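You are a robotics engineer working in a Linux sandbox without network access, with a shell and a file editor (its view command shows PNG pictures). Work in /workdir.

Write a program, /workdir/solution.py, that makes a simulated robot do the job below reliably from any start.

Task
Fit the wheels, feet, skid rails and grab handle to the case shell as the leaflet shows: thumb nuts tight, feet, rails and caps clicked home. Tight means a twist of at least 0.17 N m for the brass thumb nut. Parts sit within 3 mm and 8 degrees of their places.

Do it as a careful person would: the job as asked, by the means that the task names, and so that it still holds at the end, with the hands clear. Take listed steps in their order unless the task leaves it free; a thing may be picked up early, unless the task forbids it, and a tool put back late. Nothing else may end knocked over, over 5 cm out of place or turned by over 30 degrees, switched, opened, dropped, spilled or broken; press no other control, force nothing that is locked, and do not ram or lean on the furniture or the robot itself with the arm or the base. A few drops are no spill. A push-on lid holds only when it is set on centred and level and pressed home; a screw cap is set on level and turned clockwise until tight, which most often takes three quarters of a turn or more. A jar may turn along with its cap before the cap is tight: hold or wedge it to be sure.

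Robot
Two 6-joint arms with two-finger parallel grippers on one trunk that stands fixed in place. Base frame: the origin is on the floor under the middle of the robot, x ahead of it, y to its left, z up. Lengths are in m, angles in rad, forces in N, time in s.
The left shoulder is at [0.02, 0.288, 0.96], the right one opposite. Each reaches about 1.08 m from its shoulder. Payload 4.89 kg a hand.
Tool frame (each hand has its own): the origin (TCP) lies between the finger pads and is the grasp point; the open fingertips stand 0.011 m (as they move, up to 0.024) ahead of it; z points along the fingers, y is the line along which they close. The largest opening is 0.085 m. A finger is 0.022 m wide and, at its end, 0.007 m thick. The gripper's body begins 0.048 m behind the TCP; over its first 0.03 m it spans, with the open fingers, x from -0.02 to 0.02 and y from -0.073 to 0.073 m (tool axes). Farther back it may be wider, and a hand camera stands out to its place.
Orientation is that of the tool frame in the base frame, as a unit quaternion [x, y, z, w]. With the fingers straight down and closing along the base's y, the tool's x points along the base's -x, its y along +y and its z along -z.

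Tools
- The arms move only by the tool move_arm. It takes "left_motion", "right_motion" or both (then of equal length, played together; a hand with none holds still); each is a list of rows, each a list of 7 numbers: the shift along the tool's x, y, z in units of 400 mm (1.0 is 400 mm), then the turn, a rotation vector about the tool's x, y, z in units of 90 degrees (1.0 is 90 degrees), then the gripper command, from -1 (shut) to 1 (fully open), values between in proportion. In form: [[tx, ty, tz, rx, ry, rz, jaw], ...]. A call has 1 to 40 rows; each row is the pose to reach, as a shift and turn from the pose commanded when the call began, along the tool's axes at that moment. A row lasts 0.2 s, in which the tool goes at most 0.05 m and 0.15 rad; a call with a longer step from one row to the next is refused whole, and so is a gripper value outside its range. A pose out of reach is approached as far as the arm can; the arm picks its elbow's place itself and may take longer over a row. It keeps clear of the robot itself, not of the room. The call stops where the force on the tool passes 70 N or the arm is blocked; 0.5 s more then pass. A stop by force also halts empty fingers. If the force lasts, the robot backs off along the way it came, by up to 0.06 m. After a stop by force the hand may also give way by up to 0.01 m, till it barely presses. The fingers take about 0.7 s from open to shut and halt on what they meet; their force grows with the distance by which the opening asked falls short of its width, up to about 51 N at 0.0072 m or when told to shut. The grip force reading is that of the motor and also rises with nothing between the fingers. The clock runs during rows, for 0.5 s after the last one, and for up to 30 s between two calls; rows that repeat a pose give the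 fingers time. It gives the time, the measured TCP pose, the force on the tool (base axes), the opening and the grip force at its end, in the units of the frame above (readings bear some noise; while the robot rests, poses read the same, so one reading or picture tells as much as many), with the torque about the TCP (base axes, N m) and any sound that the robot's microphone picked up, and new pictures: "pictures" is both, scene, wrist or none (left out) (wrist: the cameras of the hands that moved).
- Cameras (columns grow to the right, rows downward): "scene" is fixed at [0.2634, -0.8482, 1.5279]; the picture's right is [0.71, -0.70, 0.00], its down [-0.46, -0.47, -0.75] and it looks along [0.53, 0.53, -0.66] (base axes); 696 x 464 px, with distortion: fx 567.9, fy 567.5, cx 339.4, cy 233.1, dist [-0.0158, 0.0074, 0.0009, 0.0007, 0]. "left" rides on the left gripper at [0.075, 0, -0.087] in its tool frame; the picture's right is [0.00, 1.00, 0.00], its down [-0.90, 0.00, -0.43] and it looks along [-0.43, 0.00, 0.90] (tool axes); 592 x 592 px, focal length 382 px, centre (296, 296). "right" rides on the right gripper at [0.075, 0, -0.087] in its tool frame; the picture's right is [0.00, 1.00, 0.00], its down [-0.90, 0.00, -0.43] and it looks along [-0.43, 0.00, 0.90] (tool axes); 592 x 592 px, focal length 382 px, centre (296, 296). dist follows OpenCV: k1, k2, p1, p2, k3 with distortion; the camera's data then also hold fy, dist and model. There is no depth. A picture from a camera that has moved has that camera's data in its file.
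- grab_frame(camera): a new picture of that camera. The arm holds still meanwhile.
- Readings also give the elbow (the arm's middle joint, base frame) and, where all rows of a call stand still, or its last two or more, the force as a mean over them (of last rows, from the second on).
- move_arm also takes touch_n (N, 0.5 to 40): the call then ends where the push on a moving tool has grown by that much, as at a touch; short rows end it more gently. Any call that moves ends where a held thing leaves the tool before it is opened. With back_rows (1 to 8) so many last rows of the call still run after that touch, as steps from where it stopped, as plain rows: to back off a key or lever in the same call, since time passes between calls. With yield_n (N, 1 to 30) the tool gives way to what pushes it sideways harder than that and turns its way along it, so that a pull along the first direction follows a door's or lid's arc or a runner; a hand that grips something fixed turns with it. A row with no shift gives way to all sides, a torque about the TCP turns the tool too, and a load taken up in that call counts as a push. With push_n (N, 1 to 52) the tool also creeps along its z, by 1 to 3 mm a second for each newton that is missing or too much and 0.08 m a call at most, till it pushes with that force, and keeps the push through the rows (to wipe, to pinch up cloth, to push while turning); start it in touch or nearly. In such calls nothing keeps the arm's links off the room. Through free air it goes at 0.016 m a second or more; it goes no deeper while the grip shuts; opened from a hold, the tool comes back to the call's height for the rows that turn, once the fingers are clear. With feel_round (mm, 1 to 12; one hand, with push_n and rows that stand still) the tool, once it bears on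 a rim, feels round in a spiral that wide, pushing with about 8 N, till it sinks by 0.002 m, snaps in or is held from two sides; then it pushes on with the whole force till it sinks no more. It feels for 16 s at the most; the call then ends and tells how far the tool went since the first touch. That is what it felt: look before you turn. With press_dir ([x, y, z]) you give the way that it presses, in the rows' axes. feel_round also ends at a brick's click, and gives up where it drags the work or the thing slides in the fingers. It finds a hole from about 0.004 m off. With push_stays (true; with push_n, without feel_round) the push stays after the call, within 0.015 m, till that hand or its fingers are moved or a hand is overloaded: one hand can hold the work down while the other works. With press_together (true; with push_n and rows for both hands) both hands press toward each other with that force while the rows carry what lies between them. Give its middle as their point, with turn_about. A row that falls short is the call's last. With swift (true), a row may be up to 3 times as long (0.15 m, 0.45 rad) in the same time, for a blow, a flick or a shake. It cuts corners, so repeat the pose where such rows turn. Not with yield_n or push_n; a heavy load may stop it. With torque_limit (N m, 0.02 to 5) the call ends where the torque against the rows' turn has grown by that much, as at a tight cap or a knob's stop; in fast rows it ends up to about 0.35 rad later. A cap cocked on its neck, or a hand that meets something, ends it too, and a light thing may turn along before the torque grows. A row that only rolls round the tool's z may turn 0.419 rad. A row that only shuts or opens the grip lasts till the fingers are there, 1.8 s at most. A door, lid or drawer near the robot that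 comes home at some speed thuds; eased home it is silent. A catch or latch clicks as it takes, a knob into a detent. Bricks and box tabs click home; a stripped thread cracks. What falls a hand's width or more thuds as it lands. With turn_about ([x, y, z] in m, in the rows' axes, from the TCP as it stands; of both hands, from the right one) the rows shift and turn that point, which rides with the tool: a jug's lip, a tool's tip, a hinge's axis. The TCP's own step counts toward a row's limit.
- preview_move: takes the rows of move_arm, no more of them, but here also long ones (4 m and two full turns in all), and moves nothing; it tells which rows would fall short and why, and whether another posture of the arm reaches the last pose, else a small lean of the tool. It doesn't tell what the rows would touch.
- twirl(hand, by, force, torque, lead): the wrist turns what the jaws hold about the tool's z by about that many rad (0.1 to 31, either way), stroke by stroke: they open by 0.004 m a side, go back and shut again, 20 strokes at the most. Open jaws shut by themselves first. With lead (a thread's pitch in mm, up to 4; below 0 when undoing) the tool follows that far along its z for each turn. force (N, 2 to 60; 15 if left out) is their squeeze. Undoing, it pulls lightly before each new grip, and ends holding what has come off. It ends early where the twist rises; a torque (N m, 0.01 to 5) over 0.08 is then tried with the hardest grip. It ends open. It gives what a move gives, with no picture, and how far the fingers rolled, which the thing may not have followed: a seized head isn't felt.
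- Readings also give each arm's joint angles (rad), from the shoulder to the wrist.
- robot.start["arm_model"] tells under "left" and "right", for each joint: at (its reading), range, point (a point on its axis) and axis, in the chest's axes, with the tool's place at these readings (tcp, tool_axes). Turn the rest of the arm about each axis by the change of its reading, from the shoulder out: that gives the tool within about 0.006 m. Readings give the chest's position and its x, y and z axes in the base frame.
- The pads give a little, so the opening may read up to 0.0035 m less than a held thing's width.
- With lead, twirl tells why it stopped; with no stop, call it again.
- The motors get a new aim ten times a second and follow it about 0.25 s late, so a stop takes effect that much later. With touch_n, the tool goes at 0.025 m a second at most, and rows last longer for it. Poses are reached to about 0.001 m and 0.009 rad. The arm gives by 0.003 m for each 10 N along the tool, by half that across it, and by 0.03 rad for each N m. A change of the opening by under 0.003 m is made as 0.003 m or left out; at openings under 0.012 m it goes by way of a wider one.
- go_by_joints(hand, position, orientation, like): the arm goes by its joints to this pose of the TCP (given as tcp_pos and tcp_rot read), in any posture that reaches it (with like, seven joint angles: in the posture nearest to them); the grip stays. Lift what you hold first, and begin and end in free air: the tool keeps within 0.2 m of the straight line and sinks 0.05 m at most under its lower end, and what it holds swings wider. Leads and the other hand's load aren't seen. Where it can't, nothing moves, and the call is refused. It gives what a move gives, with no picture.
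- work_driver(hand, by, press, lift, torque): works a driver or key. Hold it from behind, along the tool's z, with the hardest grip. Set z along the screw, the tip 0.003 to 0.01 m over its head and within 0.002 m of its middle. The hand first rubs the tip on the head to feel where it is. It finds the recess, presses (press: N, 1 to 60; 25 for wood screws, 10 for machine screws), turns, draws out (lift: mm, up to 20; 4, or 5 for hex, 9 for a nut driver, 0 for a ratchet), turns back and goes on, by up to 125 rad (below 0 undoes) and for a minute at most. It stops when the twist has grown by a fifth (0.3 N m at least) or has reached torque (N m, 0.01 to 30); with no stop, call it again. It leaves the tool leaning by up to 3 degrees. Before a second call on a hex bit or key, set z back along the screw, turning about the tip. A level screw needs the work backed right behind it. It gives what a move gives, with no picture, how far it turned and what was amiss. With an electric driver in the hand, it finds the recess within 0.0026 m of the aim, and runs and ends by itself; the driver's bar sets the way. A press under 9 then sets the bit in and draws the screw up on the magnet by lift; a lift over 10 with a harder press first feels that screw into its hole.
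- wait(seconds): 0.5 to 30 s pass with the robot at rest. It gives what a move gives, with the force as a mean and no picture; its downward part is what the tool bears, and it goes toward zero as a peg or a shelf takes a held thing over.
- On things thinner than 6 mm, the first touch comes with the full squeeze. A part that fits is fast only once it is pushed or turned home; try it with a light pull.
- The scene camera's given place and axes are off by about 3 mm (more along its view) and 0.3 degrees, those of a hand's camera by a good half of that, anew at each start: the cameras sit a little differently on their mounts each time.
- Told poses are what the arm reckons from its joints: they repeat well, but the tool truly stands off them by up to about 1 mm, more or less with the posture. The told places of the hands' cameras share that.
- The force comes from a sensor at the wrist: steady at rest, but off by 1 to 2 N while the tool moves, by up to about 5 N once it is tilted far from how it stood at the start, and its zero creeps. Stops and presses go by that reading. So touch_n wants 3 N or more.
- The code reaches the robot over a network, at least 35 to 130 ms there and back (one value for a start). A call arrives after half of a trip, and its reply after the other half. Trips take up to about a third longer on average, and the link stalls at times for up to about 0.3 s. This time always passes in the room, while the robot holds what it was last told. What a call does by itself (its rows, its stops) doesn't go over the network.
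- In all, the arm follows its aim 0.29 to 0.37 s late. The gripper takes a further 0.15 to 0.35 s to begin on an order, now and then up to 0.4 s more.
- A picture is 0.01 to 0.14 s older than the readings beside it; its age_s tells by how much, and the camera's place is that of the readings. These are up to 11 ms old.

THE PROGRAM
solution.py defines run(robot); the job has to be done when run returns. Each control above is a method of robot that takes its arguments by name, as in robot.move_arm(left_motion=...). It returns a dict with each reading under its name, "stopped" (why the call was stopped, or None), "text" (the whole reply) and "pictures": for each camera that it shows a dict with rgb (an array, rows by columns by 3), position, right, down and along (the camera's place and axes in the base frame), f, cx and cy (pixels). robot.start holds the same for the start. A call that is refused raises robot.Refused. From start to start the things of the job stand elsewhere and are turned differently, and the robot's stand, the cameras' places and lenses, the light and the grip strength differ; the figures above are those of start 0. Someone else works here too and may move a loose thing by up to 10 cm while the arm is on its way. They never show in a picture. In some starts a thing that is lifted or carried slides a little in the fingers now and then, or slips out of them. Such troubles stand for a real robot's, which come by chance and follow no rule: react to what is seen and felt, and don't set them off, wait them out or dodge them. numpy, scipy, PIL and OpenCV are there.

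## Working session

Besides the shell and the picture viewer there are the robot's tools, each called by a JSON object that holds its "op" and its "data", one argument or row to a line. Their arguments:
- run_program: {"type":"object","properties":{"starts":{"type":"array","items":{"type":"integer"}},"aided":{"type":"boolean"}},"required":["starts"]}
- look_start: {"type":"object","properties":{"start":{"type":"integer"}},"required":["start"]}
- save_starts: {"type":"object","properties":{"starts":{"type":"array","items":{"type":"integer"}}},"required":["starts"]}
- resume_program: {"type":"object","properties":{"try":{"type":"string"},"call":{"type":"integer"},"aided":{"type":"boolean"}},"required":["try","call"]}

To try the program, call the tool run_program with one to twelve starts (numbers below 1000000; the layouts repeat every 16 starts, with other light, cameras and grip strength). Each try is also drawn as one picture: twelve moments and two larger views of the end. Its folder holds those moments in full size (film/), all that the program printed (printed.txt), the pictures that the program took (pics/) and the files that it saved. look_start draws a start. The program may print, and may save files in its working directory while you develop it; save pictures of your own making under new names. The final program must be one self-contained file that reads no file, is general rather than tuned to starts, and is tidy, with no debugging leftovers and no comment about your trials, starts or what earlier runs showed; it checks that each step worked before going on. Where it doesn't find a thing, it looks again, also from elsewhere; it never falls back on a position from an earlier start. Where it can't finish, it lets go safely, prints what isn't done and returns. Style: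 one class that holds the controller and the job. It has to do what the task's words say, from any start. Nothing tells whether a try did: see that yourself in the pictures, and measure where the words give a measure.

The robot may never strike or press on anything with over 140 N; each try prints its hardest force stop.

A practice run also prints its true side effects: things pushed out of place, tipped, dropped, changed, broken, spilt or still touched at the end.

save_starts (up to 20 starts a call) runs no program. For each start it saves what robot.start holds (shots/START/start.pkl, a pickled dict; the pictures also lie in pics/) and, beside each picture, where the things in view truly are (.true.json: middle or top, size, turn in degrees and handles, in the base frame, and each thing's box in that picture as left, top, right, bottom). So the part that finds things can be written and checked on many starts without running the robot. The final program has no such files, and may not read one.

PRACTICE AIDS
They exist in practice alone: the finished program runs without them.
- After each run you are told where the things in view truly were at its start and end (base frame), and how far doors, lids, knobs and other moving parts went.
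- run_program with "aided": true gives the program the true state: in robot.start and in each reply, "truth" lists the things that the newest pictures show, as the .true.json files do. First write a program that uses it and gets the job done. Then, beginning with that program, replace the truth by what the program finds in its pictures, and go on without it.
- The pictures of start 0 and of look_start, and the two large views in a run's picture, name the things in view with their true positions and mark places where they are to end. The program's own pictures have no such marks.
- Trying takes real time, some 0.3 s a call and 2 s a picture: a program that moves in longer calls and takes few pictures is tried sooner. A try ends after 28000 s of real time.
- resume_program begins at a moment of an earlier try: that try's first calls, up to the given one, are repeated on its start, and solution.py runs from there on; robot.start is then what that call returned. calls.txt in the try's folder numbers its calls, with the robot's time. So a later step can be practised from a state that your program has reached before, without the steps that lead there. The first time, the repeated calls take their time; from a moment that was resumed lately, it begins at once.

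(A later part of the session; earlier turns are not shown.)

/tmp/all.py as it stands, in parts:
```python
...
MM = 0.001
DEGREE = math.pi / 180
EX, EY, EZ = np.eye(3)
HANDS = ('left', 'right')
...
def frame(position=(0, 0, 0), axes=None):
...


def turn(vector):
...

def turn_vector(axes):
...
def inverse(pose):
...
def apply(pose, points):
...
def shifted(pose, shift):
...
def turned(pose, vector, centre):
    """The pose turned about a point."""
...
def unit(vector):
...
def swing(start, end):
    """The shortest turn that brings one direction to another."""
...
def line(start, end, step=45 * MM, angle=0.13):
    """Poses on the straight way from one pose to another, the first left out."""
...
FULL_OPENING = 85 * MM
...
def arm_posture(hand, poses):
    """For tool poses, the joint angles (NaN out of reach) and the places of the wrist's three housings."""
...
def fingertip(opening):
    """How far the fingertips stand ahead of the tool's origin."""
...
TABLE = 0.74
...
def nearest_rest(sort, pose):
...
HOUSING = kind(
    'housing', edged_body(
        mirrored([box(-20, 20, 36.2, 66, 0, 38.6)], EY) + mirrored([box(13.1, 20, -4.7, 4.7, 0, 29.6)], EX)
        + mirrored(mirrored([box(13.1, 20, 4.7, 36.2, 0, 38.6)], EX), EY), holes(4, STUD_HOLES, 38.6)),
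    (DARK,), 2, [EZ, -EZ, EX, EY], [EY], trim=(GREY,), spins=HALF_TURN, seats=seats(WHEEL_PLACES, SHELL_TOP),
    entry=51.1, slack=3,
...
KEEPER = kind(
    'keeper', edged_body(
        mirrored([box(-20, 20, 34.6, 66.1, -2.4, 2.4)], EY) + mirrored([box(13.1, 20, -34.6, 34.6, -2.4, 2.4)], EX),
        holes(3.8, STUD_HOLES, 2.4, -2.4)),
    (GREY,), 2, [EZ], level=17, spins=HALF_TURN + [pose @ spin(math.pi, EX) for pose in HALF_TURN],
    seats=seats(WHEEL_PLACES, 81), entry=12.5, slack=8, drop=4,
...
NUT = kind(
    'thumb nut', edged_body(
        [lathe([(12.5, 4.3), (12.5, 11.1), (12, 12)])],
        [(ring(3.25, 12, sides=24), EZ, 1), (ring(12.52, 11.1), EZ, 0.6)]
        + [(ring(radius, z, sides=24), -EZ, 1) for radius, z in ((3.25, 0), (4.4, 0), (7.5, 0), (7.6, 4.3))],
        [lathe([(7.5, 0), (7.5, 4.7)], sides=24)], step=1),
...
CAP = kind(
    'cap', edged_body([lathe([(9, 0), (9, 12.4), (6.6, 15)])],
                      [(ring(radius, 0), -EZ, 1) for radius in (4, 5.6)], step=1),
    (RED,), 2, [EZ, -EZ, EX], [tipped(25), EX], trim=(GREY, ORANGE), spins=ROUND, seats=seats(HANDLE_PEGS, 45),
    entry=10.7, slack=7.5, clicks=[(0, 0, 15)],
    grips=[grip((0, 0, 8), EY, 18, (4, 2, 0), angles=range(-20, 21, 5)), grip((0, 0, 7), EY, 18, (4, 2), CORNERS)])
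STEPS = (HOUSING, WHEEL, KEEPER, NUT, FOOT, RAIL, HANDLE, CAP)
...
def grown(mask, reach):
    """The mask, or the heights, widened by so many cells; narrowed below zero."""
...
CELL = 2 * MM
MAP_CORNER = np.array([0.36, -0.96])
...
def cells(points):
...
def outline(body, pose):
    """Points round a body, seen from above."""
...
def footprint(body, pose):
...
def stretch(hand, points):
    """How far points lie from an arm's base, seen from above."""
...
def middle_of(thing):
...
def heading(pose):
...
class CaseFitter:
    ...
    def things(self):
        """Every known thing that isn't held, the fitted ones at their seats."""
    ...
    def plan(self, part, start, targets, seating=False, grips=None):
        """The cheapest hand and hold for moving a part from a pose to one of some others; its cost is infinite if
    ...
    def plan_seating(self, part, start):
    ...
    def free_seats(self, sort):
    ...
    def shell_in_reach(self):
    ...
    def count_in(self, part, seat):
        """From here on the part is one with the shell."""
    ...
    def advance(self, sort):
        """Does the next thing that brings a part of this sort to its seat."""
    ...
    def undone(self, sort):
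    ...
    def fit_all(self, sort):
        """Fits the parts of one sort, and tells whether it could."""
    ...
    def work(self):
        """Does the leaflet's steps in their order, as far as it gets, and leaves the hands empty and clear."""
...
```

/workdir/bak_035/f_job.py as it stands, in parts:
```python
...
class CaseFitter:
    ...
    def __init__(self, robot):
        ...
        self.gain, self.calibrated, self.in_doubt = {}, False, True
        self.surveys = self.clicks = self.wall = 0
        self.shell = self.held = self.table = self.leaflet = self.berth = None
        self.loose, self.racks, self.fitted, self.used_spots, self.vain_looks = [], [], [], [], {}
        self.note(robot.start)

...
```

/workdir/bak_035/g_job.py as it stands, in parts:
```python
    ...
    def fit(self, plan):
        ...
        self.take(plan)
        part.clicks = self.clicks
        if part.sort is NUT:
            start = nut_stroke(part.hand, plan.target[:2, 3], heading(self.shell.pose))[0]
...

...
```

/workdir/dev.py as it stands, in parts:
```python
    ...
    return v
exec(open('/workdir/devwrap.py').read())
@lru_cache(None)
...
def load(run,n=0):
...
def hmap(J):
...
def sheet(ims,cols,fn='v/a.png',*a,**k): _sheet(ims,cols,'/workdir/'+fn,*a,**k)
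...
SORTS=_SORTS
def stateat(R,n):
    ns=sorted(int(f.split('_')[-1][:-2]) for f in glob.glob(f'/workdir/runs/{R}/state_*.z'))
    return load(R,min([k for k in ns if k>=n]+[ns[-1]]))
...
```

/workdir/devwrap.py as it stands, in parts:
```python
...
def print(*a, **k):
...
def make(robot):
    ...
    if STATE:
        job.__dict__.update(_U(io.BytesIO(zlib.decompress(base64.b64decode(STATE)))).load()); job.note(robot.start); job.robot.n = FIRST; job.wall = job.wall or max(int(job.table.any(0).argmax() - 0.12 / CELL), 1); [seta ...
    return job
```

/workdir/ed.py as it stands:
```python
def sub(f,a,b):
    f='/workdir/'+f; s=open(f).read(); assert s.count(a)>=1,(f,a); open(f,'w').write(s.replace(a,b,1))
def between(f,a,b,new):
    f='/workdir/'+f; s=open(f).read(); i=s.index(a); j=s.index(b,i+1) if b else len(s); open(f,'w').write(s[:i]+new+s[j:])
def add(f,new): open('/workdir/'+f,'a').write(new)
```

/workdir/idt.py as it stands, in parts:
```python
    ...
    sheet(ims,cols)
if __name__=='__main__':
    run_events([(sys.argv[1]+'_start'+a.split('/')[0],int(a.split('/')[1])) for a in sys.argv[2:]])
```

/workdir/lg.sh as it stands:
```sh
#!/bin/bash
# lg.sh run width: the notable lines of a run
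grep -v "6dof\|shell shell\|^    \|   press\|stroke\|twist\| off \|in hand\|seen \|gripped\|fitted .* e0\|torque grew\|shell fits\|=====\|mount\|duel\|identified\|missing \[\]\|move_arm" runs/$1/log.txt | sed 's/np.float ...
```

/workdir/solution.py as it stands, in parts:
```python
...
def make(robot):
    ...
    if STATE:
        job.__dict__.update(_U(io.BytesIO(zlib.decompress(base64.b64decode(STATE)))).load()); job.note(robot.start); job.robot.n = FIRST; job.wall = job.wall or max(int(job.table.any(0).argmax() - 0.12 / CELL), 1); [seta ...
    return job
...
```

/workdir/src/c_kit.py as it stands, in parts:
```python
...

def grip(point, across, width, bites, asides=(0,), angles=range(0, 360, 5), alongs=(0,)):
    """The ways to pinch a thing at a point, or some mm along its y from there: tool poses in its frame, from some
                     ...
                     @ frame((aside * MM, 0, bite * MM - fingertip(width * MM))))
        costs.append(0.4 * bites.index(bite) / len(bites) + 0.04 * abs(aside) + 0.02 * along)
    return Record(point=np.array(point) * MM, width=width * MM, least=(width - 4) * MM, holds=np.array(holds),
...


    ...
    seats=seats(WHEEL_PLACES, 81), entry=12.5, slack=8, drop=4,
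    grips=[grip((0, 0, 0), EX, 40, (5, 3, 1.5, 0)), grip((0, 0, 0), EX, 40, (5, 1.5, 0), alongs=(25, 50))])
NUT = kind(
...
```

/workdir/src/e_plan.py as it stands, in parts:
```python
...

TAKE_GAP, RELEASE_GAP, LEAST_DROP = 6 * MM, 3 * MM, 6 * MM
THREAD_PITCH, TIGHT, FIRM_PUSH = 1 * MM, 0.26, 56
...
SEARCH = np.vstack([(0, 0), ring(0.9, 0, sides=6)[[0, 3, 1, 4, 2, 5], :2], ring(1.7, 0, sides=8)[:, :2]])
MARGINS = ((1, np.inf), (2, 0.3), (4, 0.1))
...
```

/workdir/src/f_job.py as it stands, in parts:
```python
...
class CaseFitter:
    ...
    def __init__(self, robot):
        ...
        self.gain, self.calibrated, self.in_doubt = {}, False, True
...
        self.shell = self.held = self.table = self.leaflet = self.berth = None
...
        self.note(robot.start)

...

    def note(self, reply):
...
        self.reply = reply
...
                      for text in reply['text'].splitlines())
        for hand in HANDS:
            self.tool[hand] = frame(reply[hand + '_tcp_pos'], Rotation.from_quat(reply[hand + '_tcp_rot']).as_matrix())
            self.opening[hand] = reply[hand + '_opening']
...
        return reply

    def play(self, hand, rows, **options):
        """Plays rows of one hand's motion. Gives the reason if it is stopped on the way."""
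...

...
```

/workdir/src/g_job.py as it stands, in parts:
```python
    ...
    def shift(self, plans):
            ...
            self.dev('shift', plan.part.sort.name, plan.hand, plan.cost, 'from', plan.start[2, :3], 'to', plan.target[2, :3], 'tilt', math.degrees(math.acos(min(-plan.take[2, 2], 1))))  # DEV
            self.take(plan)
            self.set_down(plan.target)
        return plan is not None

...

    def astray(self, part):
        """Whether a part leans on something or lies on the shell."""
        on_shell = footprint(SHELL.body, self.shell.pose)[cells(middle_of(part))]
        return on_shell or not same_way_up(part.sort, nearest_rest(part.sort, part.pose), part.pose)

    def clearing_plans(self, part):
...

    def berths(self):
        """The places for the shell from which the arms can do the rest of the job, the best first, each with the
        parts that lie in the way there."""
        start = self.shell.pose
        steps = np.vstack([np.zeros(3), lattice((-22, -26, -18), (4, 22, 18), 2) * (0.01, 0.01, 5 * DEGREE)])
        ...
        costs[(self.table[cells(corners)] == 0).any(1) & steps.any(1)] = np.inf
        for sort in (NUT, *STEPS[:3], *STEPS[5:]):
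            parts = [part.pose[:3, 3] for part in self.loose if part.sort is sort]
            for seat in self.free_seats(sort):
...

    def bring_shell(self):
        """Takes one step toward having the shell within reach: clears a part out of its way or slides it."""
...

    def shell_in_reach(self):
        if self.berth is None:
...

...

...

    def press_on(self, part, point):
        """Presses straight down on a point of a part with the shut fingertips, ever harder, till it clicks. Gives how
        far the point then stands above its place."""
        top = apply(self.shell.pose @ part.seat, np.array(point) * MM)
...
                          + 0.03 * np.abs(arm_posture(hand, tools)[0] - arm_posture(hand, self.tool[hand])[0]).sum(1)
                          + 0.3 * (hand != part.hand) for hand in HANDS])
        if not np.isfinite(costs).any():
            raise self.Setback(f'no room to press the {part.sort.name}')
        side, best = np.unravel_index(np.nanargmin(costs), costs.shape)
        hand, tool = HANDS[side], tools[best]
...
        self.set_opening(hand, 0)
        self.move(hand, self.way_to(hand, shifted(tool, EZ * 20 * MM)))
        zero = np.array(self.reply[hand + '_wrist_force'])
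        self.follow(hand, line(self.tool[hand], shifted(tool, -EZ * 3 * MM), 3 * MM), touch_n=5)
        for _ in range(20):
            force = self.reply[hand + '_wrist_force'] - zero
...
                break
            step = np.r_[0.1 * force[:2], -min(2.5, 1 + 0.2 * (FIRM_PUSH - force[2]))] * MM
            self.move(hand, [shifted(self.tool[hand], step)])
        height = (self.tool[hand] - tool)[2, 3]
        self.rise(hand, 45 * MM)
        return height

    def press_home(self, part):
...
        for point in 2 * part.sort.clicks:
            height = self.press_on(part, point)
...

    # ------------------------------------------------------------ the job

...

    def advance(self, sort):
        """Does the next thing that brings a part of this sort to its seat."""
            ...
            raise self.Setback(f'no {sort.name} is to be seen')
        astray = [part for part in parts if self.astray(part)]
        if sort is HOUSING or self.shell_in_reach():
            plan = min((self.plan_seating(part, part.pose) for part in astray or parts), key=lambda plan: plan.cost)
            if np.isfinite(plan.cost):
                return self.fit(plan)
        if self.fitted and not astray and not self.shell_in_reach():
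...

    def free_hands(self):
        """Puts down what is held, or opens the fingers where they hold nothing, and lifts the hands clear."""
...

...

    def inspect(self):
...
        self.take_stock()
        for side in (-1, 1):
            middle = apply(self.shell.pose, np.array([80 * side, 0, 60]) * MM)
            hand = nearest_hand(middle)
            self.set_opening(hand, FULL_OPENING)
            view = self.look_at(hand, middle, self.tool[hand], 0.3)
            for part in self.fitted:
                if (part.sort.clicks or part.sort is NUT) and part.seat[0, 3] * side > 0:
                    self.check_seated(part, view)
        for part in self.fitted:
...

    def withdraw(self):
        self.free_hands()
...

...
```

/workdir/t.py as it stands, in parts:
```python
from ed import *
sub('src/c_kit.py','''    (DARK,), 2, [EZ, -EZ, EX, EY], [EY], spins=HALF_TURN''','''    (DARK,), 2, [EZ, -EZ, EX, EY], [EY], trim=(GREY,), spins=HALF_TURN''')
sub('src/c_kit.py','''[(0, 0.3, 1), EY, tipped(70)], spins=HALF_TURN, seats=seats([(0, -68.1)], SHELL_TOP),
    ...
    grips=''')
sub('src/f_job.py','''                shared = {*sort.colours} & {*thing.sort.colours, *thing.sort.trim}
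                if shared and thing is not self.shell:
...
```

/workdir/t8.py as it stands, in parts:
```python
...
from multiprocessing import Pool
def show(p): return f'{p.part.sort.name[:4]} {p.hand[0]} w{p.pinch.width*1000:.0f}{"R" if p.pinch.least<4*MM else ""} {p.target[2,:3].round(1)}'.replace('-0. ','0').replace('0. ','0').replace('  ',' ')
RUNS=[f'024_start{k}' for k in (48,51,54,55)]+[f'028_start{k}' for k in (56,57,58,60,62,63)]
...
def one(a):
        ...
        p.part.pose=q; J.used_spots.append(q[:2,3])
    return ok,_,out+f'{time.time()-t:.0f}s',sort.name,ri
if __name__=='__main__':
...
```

```bash
cd /workdir; mkdir -p bak_035 && cp src/*.py bak_035/ && python - <<'E'
from ed import *
sub('src/f_job.py',"""        self.surveys = self.clicks = self.wall = 0
""","""        self.surveys = self.wall = 0
""")
sub('src/f_job.py',"""        self.loose, self.racks, self.fitted, self.used_spots, self.vain_looks = [], [], [], [], {}
""","""        self.loose, self.racks, self.fitted, self.clicks, self.used_spots, self.vain_looks = [], [], [], [], [], {}
""")
between('src/f_job.py',"    def note(self, reply):","    def play(",'''    def note(self, reply):
        """Takes in a reply. Where a click was heard, it keeps the places of the fingertips on the shell."""
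        self.reply = reply
        clicked = any(text.startswith('heard') and ('snap' in text or 'click' in text)
                      for text in reply['text'].splitlines())
        for hand in HANDS:
            self.tool[hand] = frame(reply[hand + '_tcp_pos'], Rotation.from_quat(reply[hand + '_tcp_rot']).as_matrix())
            self.opening[hand] = reply[hand + '_opening']
            if clicked and self.shell:
                self.clicks.append(apply(inverse(self.shell.pose) @ self.tool[hand], EZ * fingertip(0)))
        return reply

''')
between('src/g_job.py',"    def press_on(self, part, point):","    # ------------------------------------------------------------ the job",'''    def awaits_click(self, part):
        """Whether a part has to click home and hasn't been heard to."""
        points = [apply(part.seat, np.array(point) * MM) for point in part.sort.clicks]
        return bool(points) and not any(count_near(point, self.clicks) for point in points)

    def press_on(self, part, point):
        """Presses straight down on a point of a part with the shut fingertips, ever harder, till it clicks. Gives how
        far the point then stands above its place."""
        top = apply(self.shell.pose @ part.seat, np.array(point) * MM)
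        ways = list(product(np.arange(-180, 180, 10) * DEGREE, PRESSES))
        tools = np.array([upright_tool(top, yaw, lean * DEGREE) @ frame((-aside * MM, 0, -fingertip(0)))
                          for yaw, (lean, aside, _) in ways])
        maps, prices = self.room(self.heights([part])), [price for _, (_, _, price) in ways]
        costs = np.array([effort(hand, tools) + crowding(hand, tools, hand_points(0), maps) + prices
                          + 0.03 * np.abs(arm_posture(hand, tools)[0] - arm_posture(hand, self.tool[hand])[0]).sum(1)
                          + 0.3 * (hand != part.hand) for hand in HANDS])
        if not np.isfinite(costs).any():
            raise self.Setback(f'no room to press the {part.sort.name}')
        side, best = np.unravel_index(np.nanargmin(costs), costs.shape)
        hand, tool = HANDS[side], tools[best]
        self.dev('press way', part.sort.name, hand, ways[best], costs[side, best])  # DEV
        self.set_opening(hand, 0)
        self.move(hand, self.way_to(hand, shifted(tool, EZ * 20 * MM)))
        zero = np.array(self.reply[hand + '_wrist_force'])
        self.follow(hand, line(self.tool[hand], shifted(tool, -EZ * 3 * MM), 3 * MM), touch_n=5)
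        for _ in range(20):
            force = self.reply[hand + '_wrist_force'] - zero
            self.dev('   press', force, (self.tool[hand] - tool)[:3, 3] * 1000, not self.awaits_click(part))  # DEV
            if force[2] > (FIRM_PUSH if self.awaits_click(part) else 10):
                break
            step = np.r_[0.1 * force[:2], -min(2.5, 1 + 0.2 * (FIRM_PUSH - force[2]))] * MM
            self.move(hand, [shifted(self.tool[hand], step)])
        height = (self.tool[hand] - tool)[2, 3]
        self.rise(hand, 45 * MM)
        return height

    def press_home(self, part):
        """Presses on a part till it clicks. One that is down without a click is taken up again by the inspection."""
        for point in 2 * part.sort.clicks:
            height = self.press_on(part, point)
            self.dev('pressed', part.sort.name, not self.awaits_click(part), height * 1000)  # DEV
            if not self.awaits_click(part):
                return
        if abs(height) > 1.5 * MM:
            raise self.Setback(f'the {part.sort.name} does not click home')

''')
sub('src/g_job.py',"""        self.take(plan)
        part.clicks = self.clicks
""","""        self.take(plan)
""")
sub('src/g_job.py',"""                    part.clicks = self.clicks
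""","")
between('src/g_job.py',"    def inspect(self):","    def withdraw(",'''    def inspect(self):
        """Looks the finished shell over, half by half: the parts that hold the others must still be at their seats,
        and those that click must have been heard to."""
        self.take_stock()
        for side in (-1, 1):
            middle = apply(self.shell.pose, np.array([80 * side, 0, 60]) * MM)
            hand = nearest_hand(middle)
            self.set_opening(hand, FULL_OPENING)
            view = self.look_at(hand, middle, self.tool[hand], 0.3)
            for part in self.fitted:
                if (part.sort.clicks or part.sort is NUT) and part.seat[0, 3] * side > 0:
                    self.check_seated(part, view)
        for part in self.fitted:
            if self.awaits_click(part):
                part.fast = False
                raise self.Setback(f'the {part.sort.name} has not clicked')

''')
sub('src/e_plan.py',"""SEARCH = np.vstack(""","""# Ways to press: the lean in degrees, the point of the fingertips' ends that bears in mm along x, and the price.
PRESSES = ((0, 0, 0), (0, 4, 0.5), (0, -4, 0.5), (10, 10, 2), (20, 10, 3))
SEARCH = np.vstack(""")
sub('devwrap.py',"job.__dict__.setdefault('clicks', 0);","job.clicks = job.clicks if isinstance(job.clicks, list) else [apply(p.seat, np.array(p.sort.clicks[0]) * MM) for p in job.fitted if p.sort.clicks];")
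E
cat > q.py <<'E'
from dev import *
T=upright_tool((0,0,0),0.3,10*DEGREE)@frame((-10*MM,0,-fingertip(0)))
print([apply(T,(x*MM,0,fingertip(0)))*1000 for x in (-11,0,10,11)])
E
python q.py
```

```text
[array([19.76,  6.11,  3.65]), array([9.41, 2.91, 1.74]), array([0., 0., 0.]), array([-0.94, -0.29, -0.17])]
```

```bash
cd /workdir; cat > t9.py <<'E'
"""offline fuzz with dropped models: t9.py seed count [sort names]"""
from dev import *
import mujoco
from multiprocessing import Pool
def show(p): return f'{p.part.sort.name[:4]} {p.hand[0]} w{p.pinch.width*1000:.0f}{"R" if p.pinch.least<4*MM else ""} {p.target[2,:3].round(1)}'.replace('-0. ','0').replace('0. ','0').replace('  ',' ')
RUNS=[f'034_start{k}' for k in range(72,84)]+[f'029_start{k}' for k in range(68,72)]
def states(R): return sorted(int(f.split('_')[-1][:-2]) for f in glob.glob(f'/workdir/runs/{R}/state_*.z'))
def settle(J,part,vel=np.zeros(6),T=2.5):
    meshes,geoms=[],[]
    def add(c):
        meshes.append(f'<mesh name="m{len(meshes)}" vertex="{" ".join("%.5f"%x for x in c.ravel())}"/>'); return f'<geom type="mesh" mesh="m{len(meshes)-1}"/>'
    mid=middle_of(part)
    for th in J.things():
        if th is not part:
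            for c,m,r in zip(th.sort.body.corners,th.sort.body.middles,th.sort.body.radii):
                if np.linalg.norm((apply(th.pose,m)-mid)[:2])<r+0.25: geoms.append(add(apply(th.pose,c)))
    own=''.join(add(c) for c in part.sort.body.corners)
    m=mujoco.MjModel.from_xml_string(f'<mujoco><option timestep="0.001" cone="elliptic"/><default><geom friction="0.5 0.005 0.0004" condim="6" solref="0.004 1"/></default><asset>{"".join(meshes)}</asset><worldbody><geom type="plane" size="3 3 1" pos="0 0 {TABLE}"/>{"".join(geoms)}<body><freejoint/>{own}</body></worldbody></mujoco>')
    d=mujoco.MjData(m); q=Rotation.from_matrix(part.pose[:3,:3]).as_quat(); d.qpos[:]=[*part.pose[:3,3],q[3],*q[:3]]; d.qvel[:]=vel
    mujoco.mj_step(m,d,int(T/0.001))
    part.pose=frame(d.qpos[:3],Rotation.from_quat([*d.qpos[4:],d.qpos[3]]).as_matrix())
    res=nearest_rest(part.sort,part.pose); up=max((part.pose@s for s in part.sort.spins),key=lambda q:q[2,:3]@res[2,:3])
    if up[2,:3]@res[2,:3]>math.cos(2*DEGREE): part.pose=turned(up,swing(up[:3,:3]@res[2,:3],EZ),apply(up,part.sort.body.middle))
def setup(seed,names):
    rng=np.random.default_rng(seed); R=RUNS[rng.integers(len(RUNS))]
    sort=SORTS[names[rng.integers(len(names))]]
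    for n in rng.permutation(states(R)):
        J=load(R,int(n)); J.used_spots=[]; J.in_doubt=False; J.clicks=[]
        if next((s for s in STEPS if J.undone(s)),None) is sort and any(p.sort is sort for p in J.loose) and (sort is HOUSING or J.shell_in_reach()): break
    else: return None
    J.dev=J.dev_fit=J.dev_save=lambda *a:None
    parts=[p for p in J.loose if p.sort is sort]; plan=min((J.plan_seating(p,p.pose) for p in parts),key=lambda p:p.cost)
    if np.isfinite(plan.cost): part,a,b=plan.part,plan.start,plan.target
    else: part=parts[0]; a=part.pose; b=frame((J.shell.pose@J.free_seats(sort)[0])[:3,3],a[:3,:3])
    s=0 if rng.random()<0.25 else rng.random()**1.3
    d=(b-a)[:3,3]*(1,1,0); pose=frame(a[:3,3]+s*d+rng.normal(size=3)*0.006*(1,1,0),turn(s*turn_vector(b[:3,:3]@a[:3,:3].T))@turn(rng.normal(size=3)*0.08)@a[:3,:3])
    pose[2,3]+=TABLE+0.115-apply(pose,sort.body.vertices)[:,2].min(); part.pose=pose
    settle(J,part,np.r_[unit(d)*0.17*(s>0)*rng.random(),rng.normal(size=3)*2.5])
    return J,R,n,part
class Done(BaseException): pass
def one(a):
    seed,names=a; s=setup(seed,names)
    if s is None: return None
    J,R,n,part=s; sort=part.sort; t=time.time(); mid=middle_of(part)
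    out=[f'{seed} {R[-2:]}/{n} {sort.name} up{part.pose[2,:3].round(1)} sh{(apply(inverse(J.shell.pose),mid)*1000).round()} d{stretch(nearest_hand(mid),mid):.2f}:']
    def fit(plan):
        if plan.part is part: raise Done
        out.append('fit other'); J.count_in(plan.part,inverse(J.shell.pose)@plan.target); plan.part.fast=True; settle(J,part,T=1)
    def take(plan): J.cur=plan
    def set_down(pose):
        p=J.cur; out.append(show(p)); p.part.pose=shifted(pose,EZ*MM); J.used_spots.append(pose[:2,3]); settle(J,p.part,T=1)
        if p.part is not part: settle(J,part,T=1)
    def slide(plan):
        out.append(f'slide {((plan.target-J.shell.pose)[:2,3]*1000).round()} {math.degrees(heading(inverse(J.shell.pose)@plan.target)):.0f}')
        for pose in line(J.shell.pose,plan.target,15*MM): J.shell.pose=pose; settle(J,part,T=0.3)
    def finish(p,view):
        p.fast=True
        if p is part: out.append('seated by itself'); raise Done
    J.fit,J.take,J.set_down,J.slide_shell,J.finish,J.look_at=fit,take,set_down,slide,finish,lambda *a:None
    ok=False
    try:
        for k in range(14): J.advance(sort)
        out.append('LOOP')
    except Done: ok=True
    except J.Setback as e: out.append(f'STUCK {e}')
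    return ok,len([o for o in out if o!='fit other'])-1,' | '.join(out)+f' {time.time()-t:.0f}s',sort.name,seed
if __name__=='__main__':
    names=[x.replace('_',' ') for x in sys.argv[3:]] or [s.name for s in STEPS]; tally={}
    seeds=[int(x) for x in sys.argv[1].split(',')] if ',' in sys.argv[1] else [int(sys.argv[1])+k for k in range(int(sys.argv[2]))]
    with Pool(2) as p:
        for r in p.imap_unordered(one,[(s,names) for s in seeds]):
            if r is None: continue
            tally.setdefault(r[3],[]).append(r[1] if r[0] else 'X')
            if not r[0] or r[1]>4 or os.environ.get('ALL'): print('ok  ' if r[0] else 'FAIL',re.sub(' +',' ',r[2])[:230],flush=True)
    for k in sorted(tally): print(k,''.join(map(str,tally[k])))
E
time timeout 560 python t9.py 0 60 keeper
```

```text
FAIL 2 69/108 keeper up[ 0.3 0. -1. ] sh[96. 40. 48.] d0.76: | STUCK no way to bring the keeper to its seat 7s
FAIL 3 68/102 keeper up[ 0. -0. 1.] sh[-192. 67. 2.] d0.78: | fit other | STUCK no way to bring the keeper to its seat 8s
FAIL 19 81/89 keeper up[-0. 0. 1.] sh[194. -48. 2.] d0.81: | fit other | STUCK no way to bring the keeper to its seat 11s
FAIL 27 72/95 keeper up[-0.9 0. 0.4] sh[-180. 57. 19.] d0.79: | STUCK no way to bring the keeper to its seat 9s
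FAIL 29 70/113 keeper up[ 0. -0.1 -1. ] sh[82. 47. 46.] d0.78: | STUCK no way to bring the keeper to its seat 7s
FAIL 43 80/126 keeper up[0.4 0. 0.9] sh[-190. 94. 11.] d0.93: | STUCK no way to bring the keeper to its seat 10s
keeper 00XX1010111000000100100011X0X01X00000110000000101000100X0101
real	0m48.716s
user	1m32.579s
sys	0m1.962s
```

```bash
cd /workdir; time timeout 575 python t9.py 1000 330 housing wheel thumb_nut thumb_nut foot rail handle cap
```

```text
ok   1046 72/29 housing up[1. 0. 0.] sh[ 1. -152. 20.] d0.72: | hand r w80 [001.] | hous r w39 [-1. 0 0.] | slide [-100. -20.] 0 | hous r w39 [01. 0.] | hous r w40 [001.] 3s
FAIL 1060 73/584 cap up[ 0. -0. 1.] sh[-124. -114. 7.] d0.92: | STUCK no way to bring the cap to its seat 55s
ok   1099 75/28 housing up[1. 0. 0.] sh[-209. -3. 20.] d0.84: | cap r w18 [001.] | hous l w39 [-1. 0 0.] | slide [-100. 40.] -0 | hous l w39 [01. 0.] | hous l w40 [001.] 3s
FAIL 1132 69/12 housing up[-0.9 -0.1 0.3] sh[-202. 11. 31.] d0.82: | STUCK no way to bring the housing to its seat 5s
FAIL 1140 69/80 wheel up[0.3 0. 1. ] sh[-191. 536. 19.] d1.25: | STUCK no way to bring the wheel to its seat 8s
ok   1158 82/12 housing up[ 1. -0. 0.] sh[-77. 164. 20.] d0.75: | hous l w40 [001.] | fit other | hous l w39 [-1. 0 0.] | slide [-100. 60.] -80 | hous l w39 [01. 0.] | hous l w40 [001.] 3s
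FAIL 1161 77/469 rail up[-0. 0. 1.] sh[-191. 0. 8.] d0.76: | fit other | STUCK no way to bring the rail to its seat 9s
FAIL 1170 81/74 wheel up[ 0.3 -0. 1. ] sh[ -54. -333. 19.] d1.10: | STUCK no way to bring the wheel to its seat 8s
ok   1222 76/25 housing up[ 1. -0. 0.] sh[ -39. -146. 20.] d0.74: | foot r w66 [-0.3 -1. -0.1] | hous r w39 [-1. 0 0.] | slide [-120. 0.] 0 | hous r w39 [01. 0.] | hous r w40 [001.] 3s
ok   1249 77/25 housing up[-0.9 -0. 0.5] sh[-72. -50. 67.] d0.86: | hous l w57R [-0.9 0 0.5] | foot r w28 [ 1. 0 -0.1] | thum l w24 [001.] | slide [-100. 20.] 0 | hous r w39 [ 0-1. 0.] 6s
FAIL 1266 68/400 rail up[-0. 0. -1.] sh[-191. 12. 8.] d0.73: | fit other | STUCK no way to bring the rail to its seat 14s
FAIL 1238 81/509 cap up[-0. -0. 1.] sh[-146. -52. 47.] d0.80: | STUCK no way to bring the cap to its seat 79s
ok   1276 80/12 housing up[-1. 0. 0.2] sh[90. 1. 64.] d0.86: | hous r w39 [ 0-1. 0.] | fit other | thum r w24 [001.] | cap r w18 [001.] | slide [-160. 40.] -10 | hous r w40 [001.] 4s
FAIL 1282 78/687 rail up[ 0.8 -0. 0.7] sh[105. 31. 51.] d0.73: | STUCK no way to bring the rail to its seat 7s
FAIL 1296 82/73 wheel up[-0.8 -0.6 0. ] sh[-82. 485. 32.] d1.17: | STUCK no way to bring the wheel to its seat 7s
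FAIL 1309 82/73 wheel up[0.3 0. 1. ] sh[291. 479. 19.] d1.18: | STUCK no way to bring the wheel to its seat 8s
cap 00100101211001X0101101000111000301100X01100203
foot 1110010200000011111011101101101101000
handle 0000100000202210010010001000010100
housing 0020003050100452X0530300054050100015102011
rail 0200020000000000X00002000020020X001X020000
thumb nut 0001200210101101123021101101120102000010202021220102002001222001010130010200000201
wheel 1110011100111111111X1111X11111111111111101X01X1
real	5m56.121s
user	11m29.480s
sys	0m8.843s
```

```bash
cd /workdir; python - <<'E'
from ed import *
sub('src/c_kit.py',"def grip(point, across, width, bites, asides=(0,), angles=range(0, 360, 5), alongs=(0,)):","def grip(point, across, width, bites, asides=(0,), angles=range(0, 360, 5), alongs=(0,), price=0):")
sub('src/c_kit.py',"        costs.append(0.4 * bites.index(bite)","        costs.append(price + 0.4 * bites.index(bite)")
sub('src/c_kit.py',"""    grips=[grip((0, 0, 0), EX, 40, (5, 3, 1.5, 0)), grip((0, 0, 0), EX, 40, (5, 1.5, 0), alongs=(25, 50))])""",
"""    grips=[grip((0, 0, 0), EX, 40, (5, 3, 1.5, 0)), grip((0, 0, 0), EX, 40, (5, 1.5, 0), alongs=(25, 50)),
           grip((16.5, 0, 0), EX, 7, (4, 1.5, 0), alongs=(0, 16), price=3)])""")
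sub('src/g_job.py','''    def astray(self, part):
        """Whether a part leans on something or lies on the shell."""
        on_shell = footprint(SHELL.body, self.shell.pose)[cells(middle_of(part))]
        return on_shell or not same_way_up(part.sort, nearest_rest(part.sort, part.pose), part.pose)
''','''    def on_shell(self, part):
        return footprint(SHELL.body, self.shell.pose)[cells(middle_of(part))] > 0

    def beside_shell(self, part):
        return not self.on_shell(part) and shell_gaps(self.shell.pose, outline(part.sort.body, part.pose)) < ELBOW_ROOM

    def astray(self, part):
        """Whether a part leans on something or lies on the shell."""
        return self.on_shell(part) or not same_way_up(part.sort, nearest_rest(part.sort, part.pose), part.pose)
''')
sub('src/e_plan.py',"TAKE_GAP, RELEASE_GAP, LEAST_DROP = 6 * MM, 3 * MM, 6 * MM","TAKE_GAP, RELEASE_GAP, LEAST_DROP, ELBOW_ROOM = 6 * MM, 3 * MM, 6 * MM, 45 * MM")
sub('src/g_job.py','''    def berths(self):
        """The places for the shell from which the arms can do the rest of the job, the best first, each with the
        parts that lie in the way there."""
''','''    def berths(self, cramped):
        """The places for the shell from which the arms can do the rest of the job and which leave room beside some
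        cramped parts, the best first, each with the parts that lie in the way there."""
''')
sub('src/g_job.py',"""        for sort in (NUT, *STEPS[:3], *STEPS[5:]):
""","""        for part in cramped:
            costs[shell_gaps(goals, outline(part.sort.body, part.pose)) < ELBOW_ROOM + 10 * MM] = np.inf
        for sort in (NUT, *STEPS[:3], *STEPS[5:]):
""")
between('src/g_job.py',"    def bring_shell(self):","    def shell_in_reach(",'''    def bring_shell(self, cramped=()):
        """Takes one step toward having the shell within reach and clear of some cramped parts: clears a part out of
        its way or slides it. Tells whether there was such a step."""
        grips = [pinch for pinch in SHELL.grips
                 if any(np.linalg.norm(pinch.point - part.seat[:3, 3]) < 30 * MM for part in self.fitted)]
        for berth in self.berths(cramped):
            self.dev('berth', berth.pose[:2, 3], math.degrees(heading(berth.pose)), berth.cost, [part.sort.name for part in berth.blockers])  # DEV
            if not berth.moves:
                self.berth = self.shell.pose
                return True
            plan = self.plan(self.shell, self.shell.pose, [berth.pose], grips=grips)
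            if np.isfinite(plan.cost):
                if not berth.blockers:
                    self.slide_shell(plan)
                    self.berth = berth.pose if cramped else None
                    return True
                swept = sum(footprint(SHELL.body, pose) for pose in line(self.shell.pose, berth.pose))
                if any(self.shift(self.moving_plans(part, keep_out=grown(swept, 20))) for part in berth.blockers):
                    return True
        return False

''')
between('src/g_job.py',"        astray = [part for part in parts if self.astray(part)]\n","    def free_hands(",'''        astray = [part for part in parts if self.astray(part)]
        if not (astray and self.bring_on(astray) or len(astray) < len(parts) and self.bring_on(parts)):
            raise self.Setback(f'no way to bring the {sort.name} to its seat')

''')
sub('src/g_job.py',"    def advance(self, sort):",'''    def bring_on(self, parts):
        """Fits one of some like parts, or else moves it, its neighbours or the shell so that it can be fitted. Tells
        whether any of that could be done."""
        if parts[0].sort is HOUSING or self.shell_in_reach():
            plan = min((self.plan_seating(part, part.pose) for part in parts), key=lambda plan: plan.cost)
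            if np.isfinite(plan.cost):
                self.fit(plan)
                return True
        if self.fitted and not self.shell_in_reach() and not any(map(self.astray, parts)):
            return self.bring_shell()
        if any(self.shift(plans(part)) for plans, part in product((self.staging_plans, self.clearing_plans), parts)):
            return True
        return any(self.bring_shell([part]) for part in parts if self.fitted and self.beside_shell(part))

    def advance(self, sort):''')
E
ALL=1 python t9.py 2,3,19,27,29,43 0 keeper; ALL=1 python t9.py 1060,1132,1161,1266,1282 0 housing wheel thumb_nut thumb_nut foot rail handle cap
```

```text
FAIL 2 69/108 keeper up[ 0.3 0. -1. ] sh[96. 40. 48.] d0.76: | STUCK no way to bring the keeper to its seat 8s
ok   19 81/89 keeper up[-0. 0. 1.] sh[194. -48. 2.] d0.81: | fit other | keep l w7R [ 0 0-1.] | keep l w40 [ 0 0-1.] 9s
ok   3 68/102 keeper up[ 0. -0. 1.] sh[-192. 67. 2.] d0.78: | fit other | thum r w24 [001.] | thum r w24 [001.] | slide [ 0. -60.] 0 27s
ok   29 70/113 keeper up[ 0. -0.1 -1. ] sh[82. 47. 46.] d0.78: | keep r w7R [001.] 1s
ok   27 72/95 keeper up[-0.9 0. 0.4] sh[-180. 57. 19.] d0.79: | thum r w24 [001.] | slide [ 0. -60.] -0 | fit other 18s
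ok   43 80/126 keeper up[0.4 0. 0.9] sh[-190. 94. 11.] d0.93: | hand r w80 [001.] | slide [-20. -60.] 10 | keep r w7R [001.] 26s
keeper X23123
ok   1132 69/12 housing up[-0.9 -0.1 0.3] sh[-202. 11. 31.] d0.82: | fit other | thum r w24 [001.] | thum r w24 [001.] | cap r w18 [001.] | slide [-100. -60.] 0 26s
ok   1161 77/469 rail up[-0. 0. 1.] sh[-191. 0. 8.] d0.76: | fit other | slide [ 20. -60.] -0 8s
ok   1266 68/400 rail up[-0. 0. -1.] sh[-191. 12. 8.] d0.73: | fit other | slide [ 0. -60.] -0 | rail r w16 [01. 0.] | rail l w16 [001.] 14s
ok   1060 73/584 cap up[ 0. -0. 1.] sh[-124. -114. 7.] d0.92: | slide [-40. 0.] -10 50s
FAIL 1282 78/687 rail up[ 0.8 -0. 0.7] sh[105. 31. 51.] d0.73: | STUCK no way to bring the rail to its seat 6s
cap 1
housing 4
rail 13X
```

```bash
cd /workdir; cat > x9.py <<'E'
PATIENCE = 8
def run(robot):
    J = make(robot)
    sort = next(s for s in STEPS if J.undone(s))
    print('The step is done:', J.fit_all(sort))
    if sort is CAP: J.work()
    else: J.withdraw()
E
python build.py x9.py runs/035_start64/state_137.z; ls runs/035_start68/*.z | tail -4
```

```text
2096 lines
runs/035_start68/state_610.z
runs/035_start68/state_633.z
runs/035_start68/state_73.z
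runs/035_start68/state_86.z
```

{"op": "resume_program", "data": {
  "try": "035_start64",
  "call": 137,
  "aided": true
}}

```text
start 64: the program ran to its end; ended at 818 s after 82 calls; force stops 0; side effects: none; picture: runs/036_start64/film.png
truly, at the start (base frame, m): teal case shell middle [0.907, -0.183, 0.785], turned -93.0 degrees; black wheel housing middle [0.708, 0.015, 0.759], turned -161.0 degrees; orange case wheel middle [0.957, -0.427, 0.78], turned 172.0 degrees; grey axle keeper middle [0.959, 0.15, 0.759], turned -99.0 degrees; black wheel housing middle [0.716, 0.251, 0.759], turned 113.0 degrees; orange case wheel middle [0.945, -0.516, 0.78], turned 172.0 degrees; grey axle keeper middle [0.945, 0.062, 0.759], turned -99.0 degrees; black grab handle middle [0.667, -0.395, 0.757], turned -97.0 degrees; black case foot middle [0.75, -0.462, 0.754], turned -80.0 degrees; grey skid rail middle [0.99, 0.239, 0.748], turned 81.0 degrees; red handle cap middle [0.679, -0.255, 0.747], turned 143.0 degrees; black case foot middle [0.909, -0.697, 0.754], turned -151.0 degrees; grey skid rail middle [0.773, 0.353, 0.748], turned -128.0 degrees; red handle cap middle [0.815, -0.414, 0.747], turned 22.0 degrees; brass thumb nut middle [0.681, -0.161, 0.746], turned -82.0 degrees; brass thumb nut middle [0.861, -0.569, 0.746], turned -159.0 degrees
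truly, at the end (base frame, m): teal case shell middle [0.752, -0.186, 0.785], turned -105.0 degrees; black wheel housing middle [0.744, -0.324, 0.799], turned 75.0 degrees; orange case wheel middle [0.814, -0.062, 0.814], turned 165.0 degrees; grey axle keeper middle [0.744, -0.324, 0.821], turned -105.0 degrees; black wheel housing middle [0.814, -0.062, 0.799], turned 75.0 degrees; orange case wheel middle [0.745, -0.324, 0.814], turned 165.0 degrees; grey axle keeper middle [0.814, -0.063, 0.821], turned -106.0 degrees; black grab handle middle [0.792, -0.72, 0.757], turned -135.0 degrees; black case foot middle [0.75, -0.462, 0.754], turned -80.0 degrees; grey skid rail middle [0.99, 0.239, 0.748], turned 81.0 degrees; red handle cap middle [0.776, -0.623, 0.747], turned 112.0 degrees; black case foot middle [0.909, -0.697, 0.754], turned -151.0 degrees; grey skid rail middle [0.773, 0.353, 0.748], turned -128.0 degrees; red handle cap middle [0.815, -0.414, 0.747], turned 22.0 degrees; brass thumb nut middle [0.696, -0.687, 0.746], turned -127.0 degrees; brass thumb nut middle [0.861, -0.569, 0.746], turned -159.0 degrees
The step is done: True
```

```bash
cd /workdir; ./lg.sh 036_start64 170; python build.py x9.py runs/035_start83/state_150.z
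```

```text
[137 0s] shift keeper left 1.85 from [0. 0. 1.] to [0. 0. 1.] tilt 15.0
[140 512s] near keeper e0.66 c0.93 [-0.24  0.15  0.  ] [-0.   -0.   -0.07] 
[141 515s] down to grasp None 0.437
[145 527s] set down keeper [0.73 0.24 0.74] [0. 0. 1.] 3.053 2.947
[150 542s] identify keeper [0.73 0.24 0.74] => 0.85/0.86 [ 0. -0.  1.] | 0.74/0.52[-0.3 -0.   1. ] 0.74/0.52[ 0.3 -0.  -1. ]
[150 542s] berth [ 0.75 -0.19] -105.182 3.839 ['handle']
[150 542s] shift handle right 0.001 from [0. 0. 1.] to [0. 0. 1.] tilt 0.0
[154 577s] near handle e0.52 c0.96 [ 0.72 -0.1   0.  ] [ 0.    0.   -0.01] 
[155 580s] down to grasp None -0.438
[159 590s] set down handle [ 0.79 -0.72  0.74] [0. 0. 1.] -1.5 0.276
[164 606s] identify handle [ 0.79 -0.72  0.76] => 0.81/0.80 [0. 0. 1.] | 0.38/0.08[-0. -0. -1.] 0.41/0.06[ 0.  -0.7 -0.7]
[164 606s] berth [ 0.75 -0.19] -105.182 1.839 []
[166 640s] near shell e0.83 c1.00 [0.5  0.42 0.  ] [-0.    0.    0.02] 
[167 643s] down to grasp None 0.233
[169 648s] slid None
[172 655s] shift keeper right 1.372 from [ 0.51 -0.01  0.86] to [ 0.51 -0.01  0.86] tilt 12.093
[175 669s] near keeper e0.71 c0.91 [-0.19 -0.02  0.  ] [-0.  0. -0.] 
[176 671s] down to grasp None 0.08
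[180 682s] set down keeper [0.76 0.11 0.75] [ 0.51 -0.01  0.86] -1.5 -1.243
[187 710s] identify keeper [0.76 0.11 0.75] => 0.80/0.78 [-0. -0.  1.] | 0.69/0.41[ 0.3 -0.   1. ] 0.69/0.41[-0.3 -0.  -1. ]
[187 710s] plan keeper right 0.415 lean 0.0
[191 746s] near keeper e0.73 c0.93 [ 0.48 -0.1   0.  ] [-0.   -0.   -0.08] 
[192 749s] down to grasp None 0.133
[199 765s] down keeper None [-0.02 -0.    3.35]
[202 770s] plan keeper left 0.518 lean 5.0
[205 784s] near keeper e0.61 c0.92 [ 0.26 -0.33 -0.  ] [ 0.   -0.   -0.02] 
[206 786s] down to grasp None 0.117
[213 802s] down keeper None [-0.84  0.34  3.93]
The step is done: True
2096 lines
```

{"op": "resume_program", "data": {
  "try": "035_start83",
  "call": 150,
  "aided": true
}}

```text
start 83: the program ran to its end; ended at 1110 s after 87 calls; force stops 0; side effects: none; picture: runs/037_start83/film.png
truly, at the start (base frame, m): teal case shell middle [0.807, -0.113, 0.785], turned -87.0 degrees; black wheel housing middle [0.723, 0.142, 0.759], turned -86.0 degrees; orange case wheel middle [0.878, -0.349, 0.78], turned 178.0 degrees; grey axle keeper middle [0.894, 0.218, 0.759], turned -90.0 degrees; black wheel housing middle [0.713, 0.222, 0.759], turned -102.0 degrees; orange case wheel middle [0.875, -0.439, 0.78], turned 178.0 degrees; grey axle keeper middle [0.893, 0.128, 0.759], turned -90.0 degrees; black grab handle middle [0.753, -0.44, 0.757], turned 135.0 degrees; black case foot middle [0.976, -0.199, 0.754], turned -106.0 degrees; grey skid rail middle [0.95, 0.337, 0.748], turned -116.0 degrees; red handle cap middle [0.654, -0.314, 0.747], turned 74.0 degrees; black case foot middle [1.03, -0.54, 0.754], turned -53.0 degrees; grey skid rail middle [0.734, 0.349, 0.748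], turned 33.0 degrees; red handle cap middle [0.754, -0.324, 0.747], turned -115.0 degrees; brass thumb nut middle [0.783, -0.565, 0.746], turned -18.0 degrees; brass thumb nut middle [0.719, -0.545, 0.746], turned -30.0 degrees
truly, at the end (base frame, m): teal case shell middle [0.732, -0.113, 0.785], turned -98.0 degrees; black wheel housing middle [0.741, -0.25, 0.799], turned -98.0 degrees; orange case wheel middle [0.779, 0.017, 0.814], turned -8.0 degrees; grey axle keeper middle [0.827, 0.068, 0.742], turned -98.0 degrees; black wheel housing middle [0.779, 0.017, 0.799], turned -99.0 degrees; orange case wheel middle [0.741, -0.249, 0.814], turned 172.0 degrees; grey axle keeper middle [0.779, 0.017, 0.821], turned -98.0 degrees; black grab handle middle [0.753, -0.44, 0.757], turned 135.0 degrees; black case foot middle [0.976, -0.199, 0.754], turned -106.0 degrees; grey skid rail middle [0.95, 0.337, 0.748], turned -116.0 degrees; red handle cap middle [0.654, -0.314, 0.747], turned 74.0 degrees; black case foot middle [1.03, -0.54, 0.754], turned -53.0 degrees; grey skid rail middle [0.734, 0.349, 0.748], turned 33.0 degrees; red handle cap middle [0.754, -0.324, 0.747], turned -115.0 degrees; brass thumb nut middle [0.783, -0.565, 0.746], turned -18.0 degrees; brass thumb nut middle [0.719, -0.545, 0.746], turned -30.0 degrees
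Setback: no way to bring the keeper to its seat
Setback: no way to bring the keeper to its seat
Setback: no way to bring the keeper to its seat
Setback: no way to bring the keeper to its seat
Setback: no way to bring the keeper to its seat
Setback: no way to bring the keeper to its seat
Setback: no way to bring the keeper to its seat
Setback: no way to bring the keeper to its seat
The step is done: False
```

```bash
cd /workdir; ./lg.sh 037_start83 170 | head -12; cat > q.py <<'E'
from dev import *
J=load('035_start83',150); J.dev=lambda *a:None
part=[p for p in J.loose if p.sort is KEEPER][0]
print(J.on_shell(part),J.beside_shell(part),shell_gaps(J.shell.pose,outline(KEEPER.body,part.pose)))
B=J.berths([part]); print(len(B))
for b in B[:6]:
    print(b.pose[:2,3],math.degrees(heading(b.pose)),b.cost,[p.sort.name for p in b.blockers],[J.plan(J.shell,J.shell.pose,[b.pose],grips=[g]).cost for g in SHELL.grips])
sheet([hmap(J)[150:400,250:700]],1,scale=2)
E
python q.py
```

```text
Setback: no way to bring the keeper to its seat
Setback: no way to bring the keeper to its seat
Setback: no way to bring the keeper to its seat
Setback: no way to bring the keeper to its seat
Setback: no way to bring the keeper to its seat
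Setback: no way to bring the keeper to its seat
Setback: no way to bring the keeper to its seat
Setback: no way to bring the keeper to its seat
The step is done: False
False True 0.0010922828540300862
0
```

View /workdir/v/a.png

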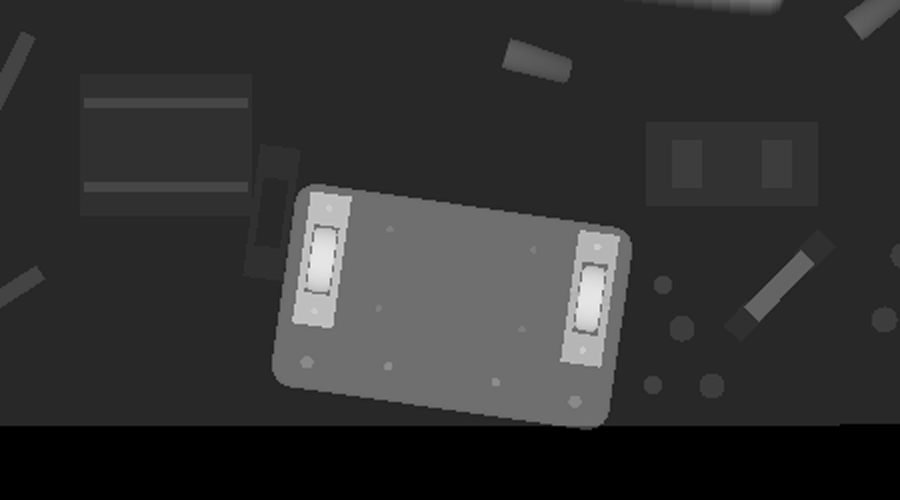

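```bash
cd /workdir; python - <<'E'
from ed import *
between('src/g_job.py',"        margins = (8 * MM + 14 * MM * shares) * steps.any(1)\n","        costs += np.where(hits[:fixed]","""        leaflet_foot = (self.leaflet > 0) & (self.leaflet < 0.03)
        obstacles = [np.argwhere(leaflet_foot[::4, ::4]) * 4 * CELL + MAP_CORNER]
        obstacles += [outline(thing.sort.body, thing.pose) for thing in self.racks + self.loose]
        fixed, hits = 1 + len(self.racks), np.zeros((len(obstacles), len(goals)), bool)
        for index, points in enumerate(obstacles):
            if len(points):
                margins = (8 * MM + (0 if cramped and index < fixed else 14 * MM) * shares) * steps.any(1)
                hits[index] = (shell_gaps(ways, points) < np.minimum(margins, shell_gaps(start, points) - MM)).any(0)
""")
E
sed -n '/def berths/,/def slide_shell/p' src/g_job.py; python q.py
```

```text
    def berths(self, cramped):
        """The places for the shell from which the arms can do the rest of the job and which leave room beside some
        cramped parts, the best first, each with the parts that lie in the way there."""
        start = self.shell.pose
        steps = np.vstack([np.zeros(3), lattice((-22, -26, -18), (4, 22, 18), 2) * (0.01, 0.01, 5 * DEGREE)])
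        goals = level_poses(start[:2, 3] + steps[:, :2], heading(start) + steps[:, 2])
        costs = 3 * np.linalg.norm(steps[:, :2], axis=1) + 0.6 * np.abs(steps[:, 2]) + 0.8 * steps.any(1)
        corners = goals[:, None, :3, 3] + rectangle(-163, 163, -95, 95, 0) * MM @ goals[:, :3, :3].transpose(0, 2, 1)
        costs[(self.table[cells(corners)] == 0).any(1) & steps.any(1)] = np.inf
        for part in cramped:
            costs[shell_gaps(goals, outline(part.sort.body, part.pose)) < ELBOW_ROOM + 10 * MM] = np.inf
        for sort in (NUT, *STEPS[:3], *STEPS[5:]):
            parts = [part.pose[:3, 3] for part in self.loose if part.sort is sort]
            for seat in self.free_seats(sort):
                live = np.isfinite(costs)
                costs[live] += np.min([seat_effort(hand, goals[live], sort, seat)
                                       + 3 * (sum(stretch(hand, part) > 1 for part in parts) / max(len(parts), 1))
                                       for hand in HANDS], axis=0)
        live = np.isfinite(costs)
        steps, goals, costs = steps[live], goals[live], costs[live]
        shares = np.linspace(1 / 8, 1, 8)[:, None]
        ways = level_poses(start[:2, 3] + shares[..., None] * steps[:, :2], heading(start) + shares * steps[:, 2])
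        leaflet_foot = (self.leaflet > 0) & (self.leaflet < 0.03)
        obstacles = [np.argwhere(leaflet_foot[::4, ::4]) * 4 * CELL + MAP_CORNER]
        obstacles += [outline(thing.sort.body, thing.pose) for thing in self.racks + self.loose]
        fixed, hits = 1 + len(self.racks), np.zeros((len(obstacles), len(goals)), bool)
        for index, points in enumerate(obstacles):
            if len(points):
                margins = (8 * MM + (0 if cramped and index < fixed else 14 * MM) * shares) * steps.any(1)
                hits[index] = (shell_gaps(ways, points) < np.minimum(margins, shell_gaps(start, points) - MM)).any(0)
        costs += np.where(hits[:fixed].any(0), np.inf, 2 * hits[fixed:].sum(0))
        return [Record(pose=goals[k], cost=costs[k], moves=steps[k].any(),
                       blockers=[part for part, hit in zip(self.loose, hits[fixed:, k]) if hit])
                for k in np.argsort(costs)[:40] if np.isfinite(costs[k])]

    def slide_shell(self, plan):
False True 0.0010922828540300862
4
[ 0.73 -0.17] -98.251079522232 7.62193924206077 ['cap', 'cap', 'thumb nut'] [np.float64(0.001145648966544141), np.float64(0.0004948541426939974)]
[ 0.73 -0.19] -98.251079522232 9.784991846272977 ['cap', 'cap', 'thumb nut', 'thumb nut'] [np.float64(0.0012661892726193282), np.float64(0.0004402344293072536)]
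[ 0.73 -0.21] -98.251079522232 12.097241448318558 ['cap', 'cap', 'thumb nut', 'thumb nut', 'handle'] [np.float64(0.0013928538980735757), np.float64(0.0004031075193648358)]
[ 0.73 -0.23] -98.251079522232 14.393494721813394 ['cap', 'cap', 'thumb nut', 'thumb nut', 'handle'] [np.float64(0.004316669295851897), np.float64(0.000383594865002445)]
```

```bash
cd /workdir; python build.py x9.py runs/035_start83/state_150.z
```

```text
2097 lines
```

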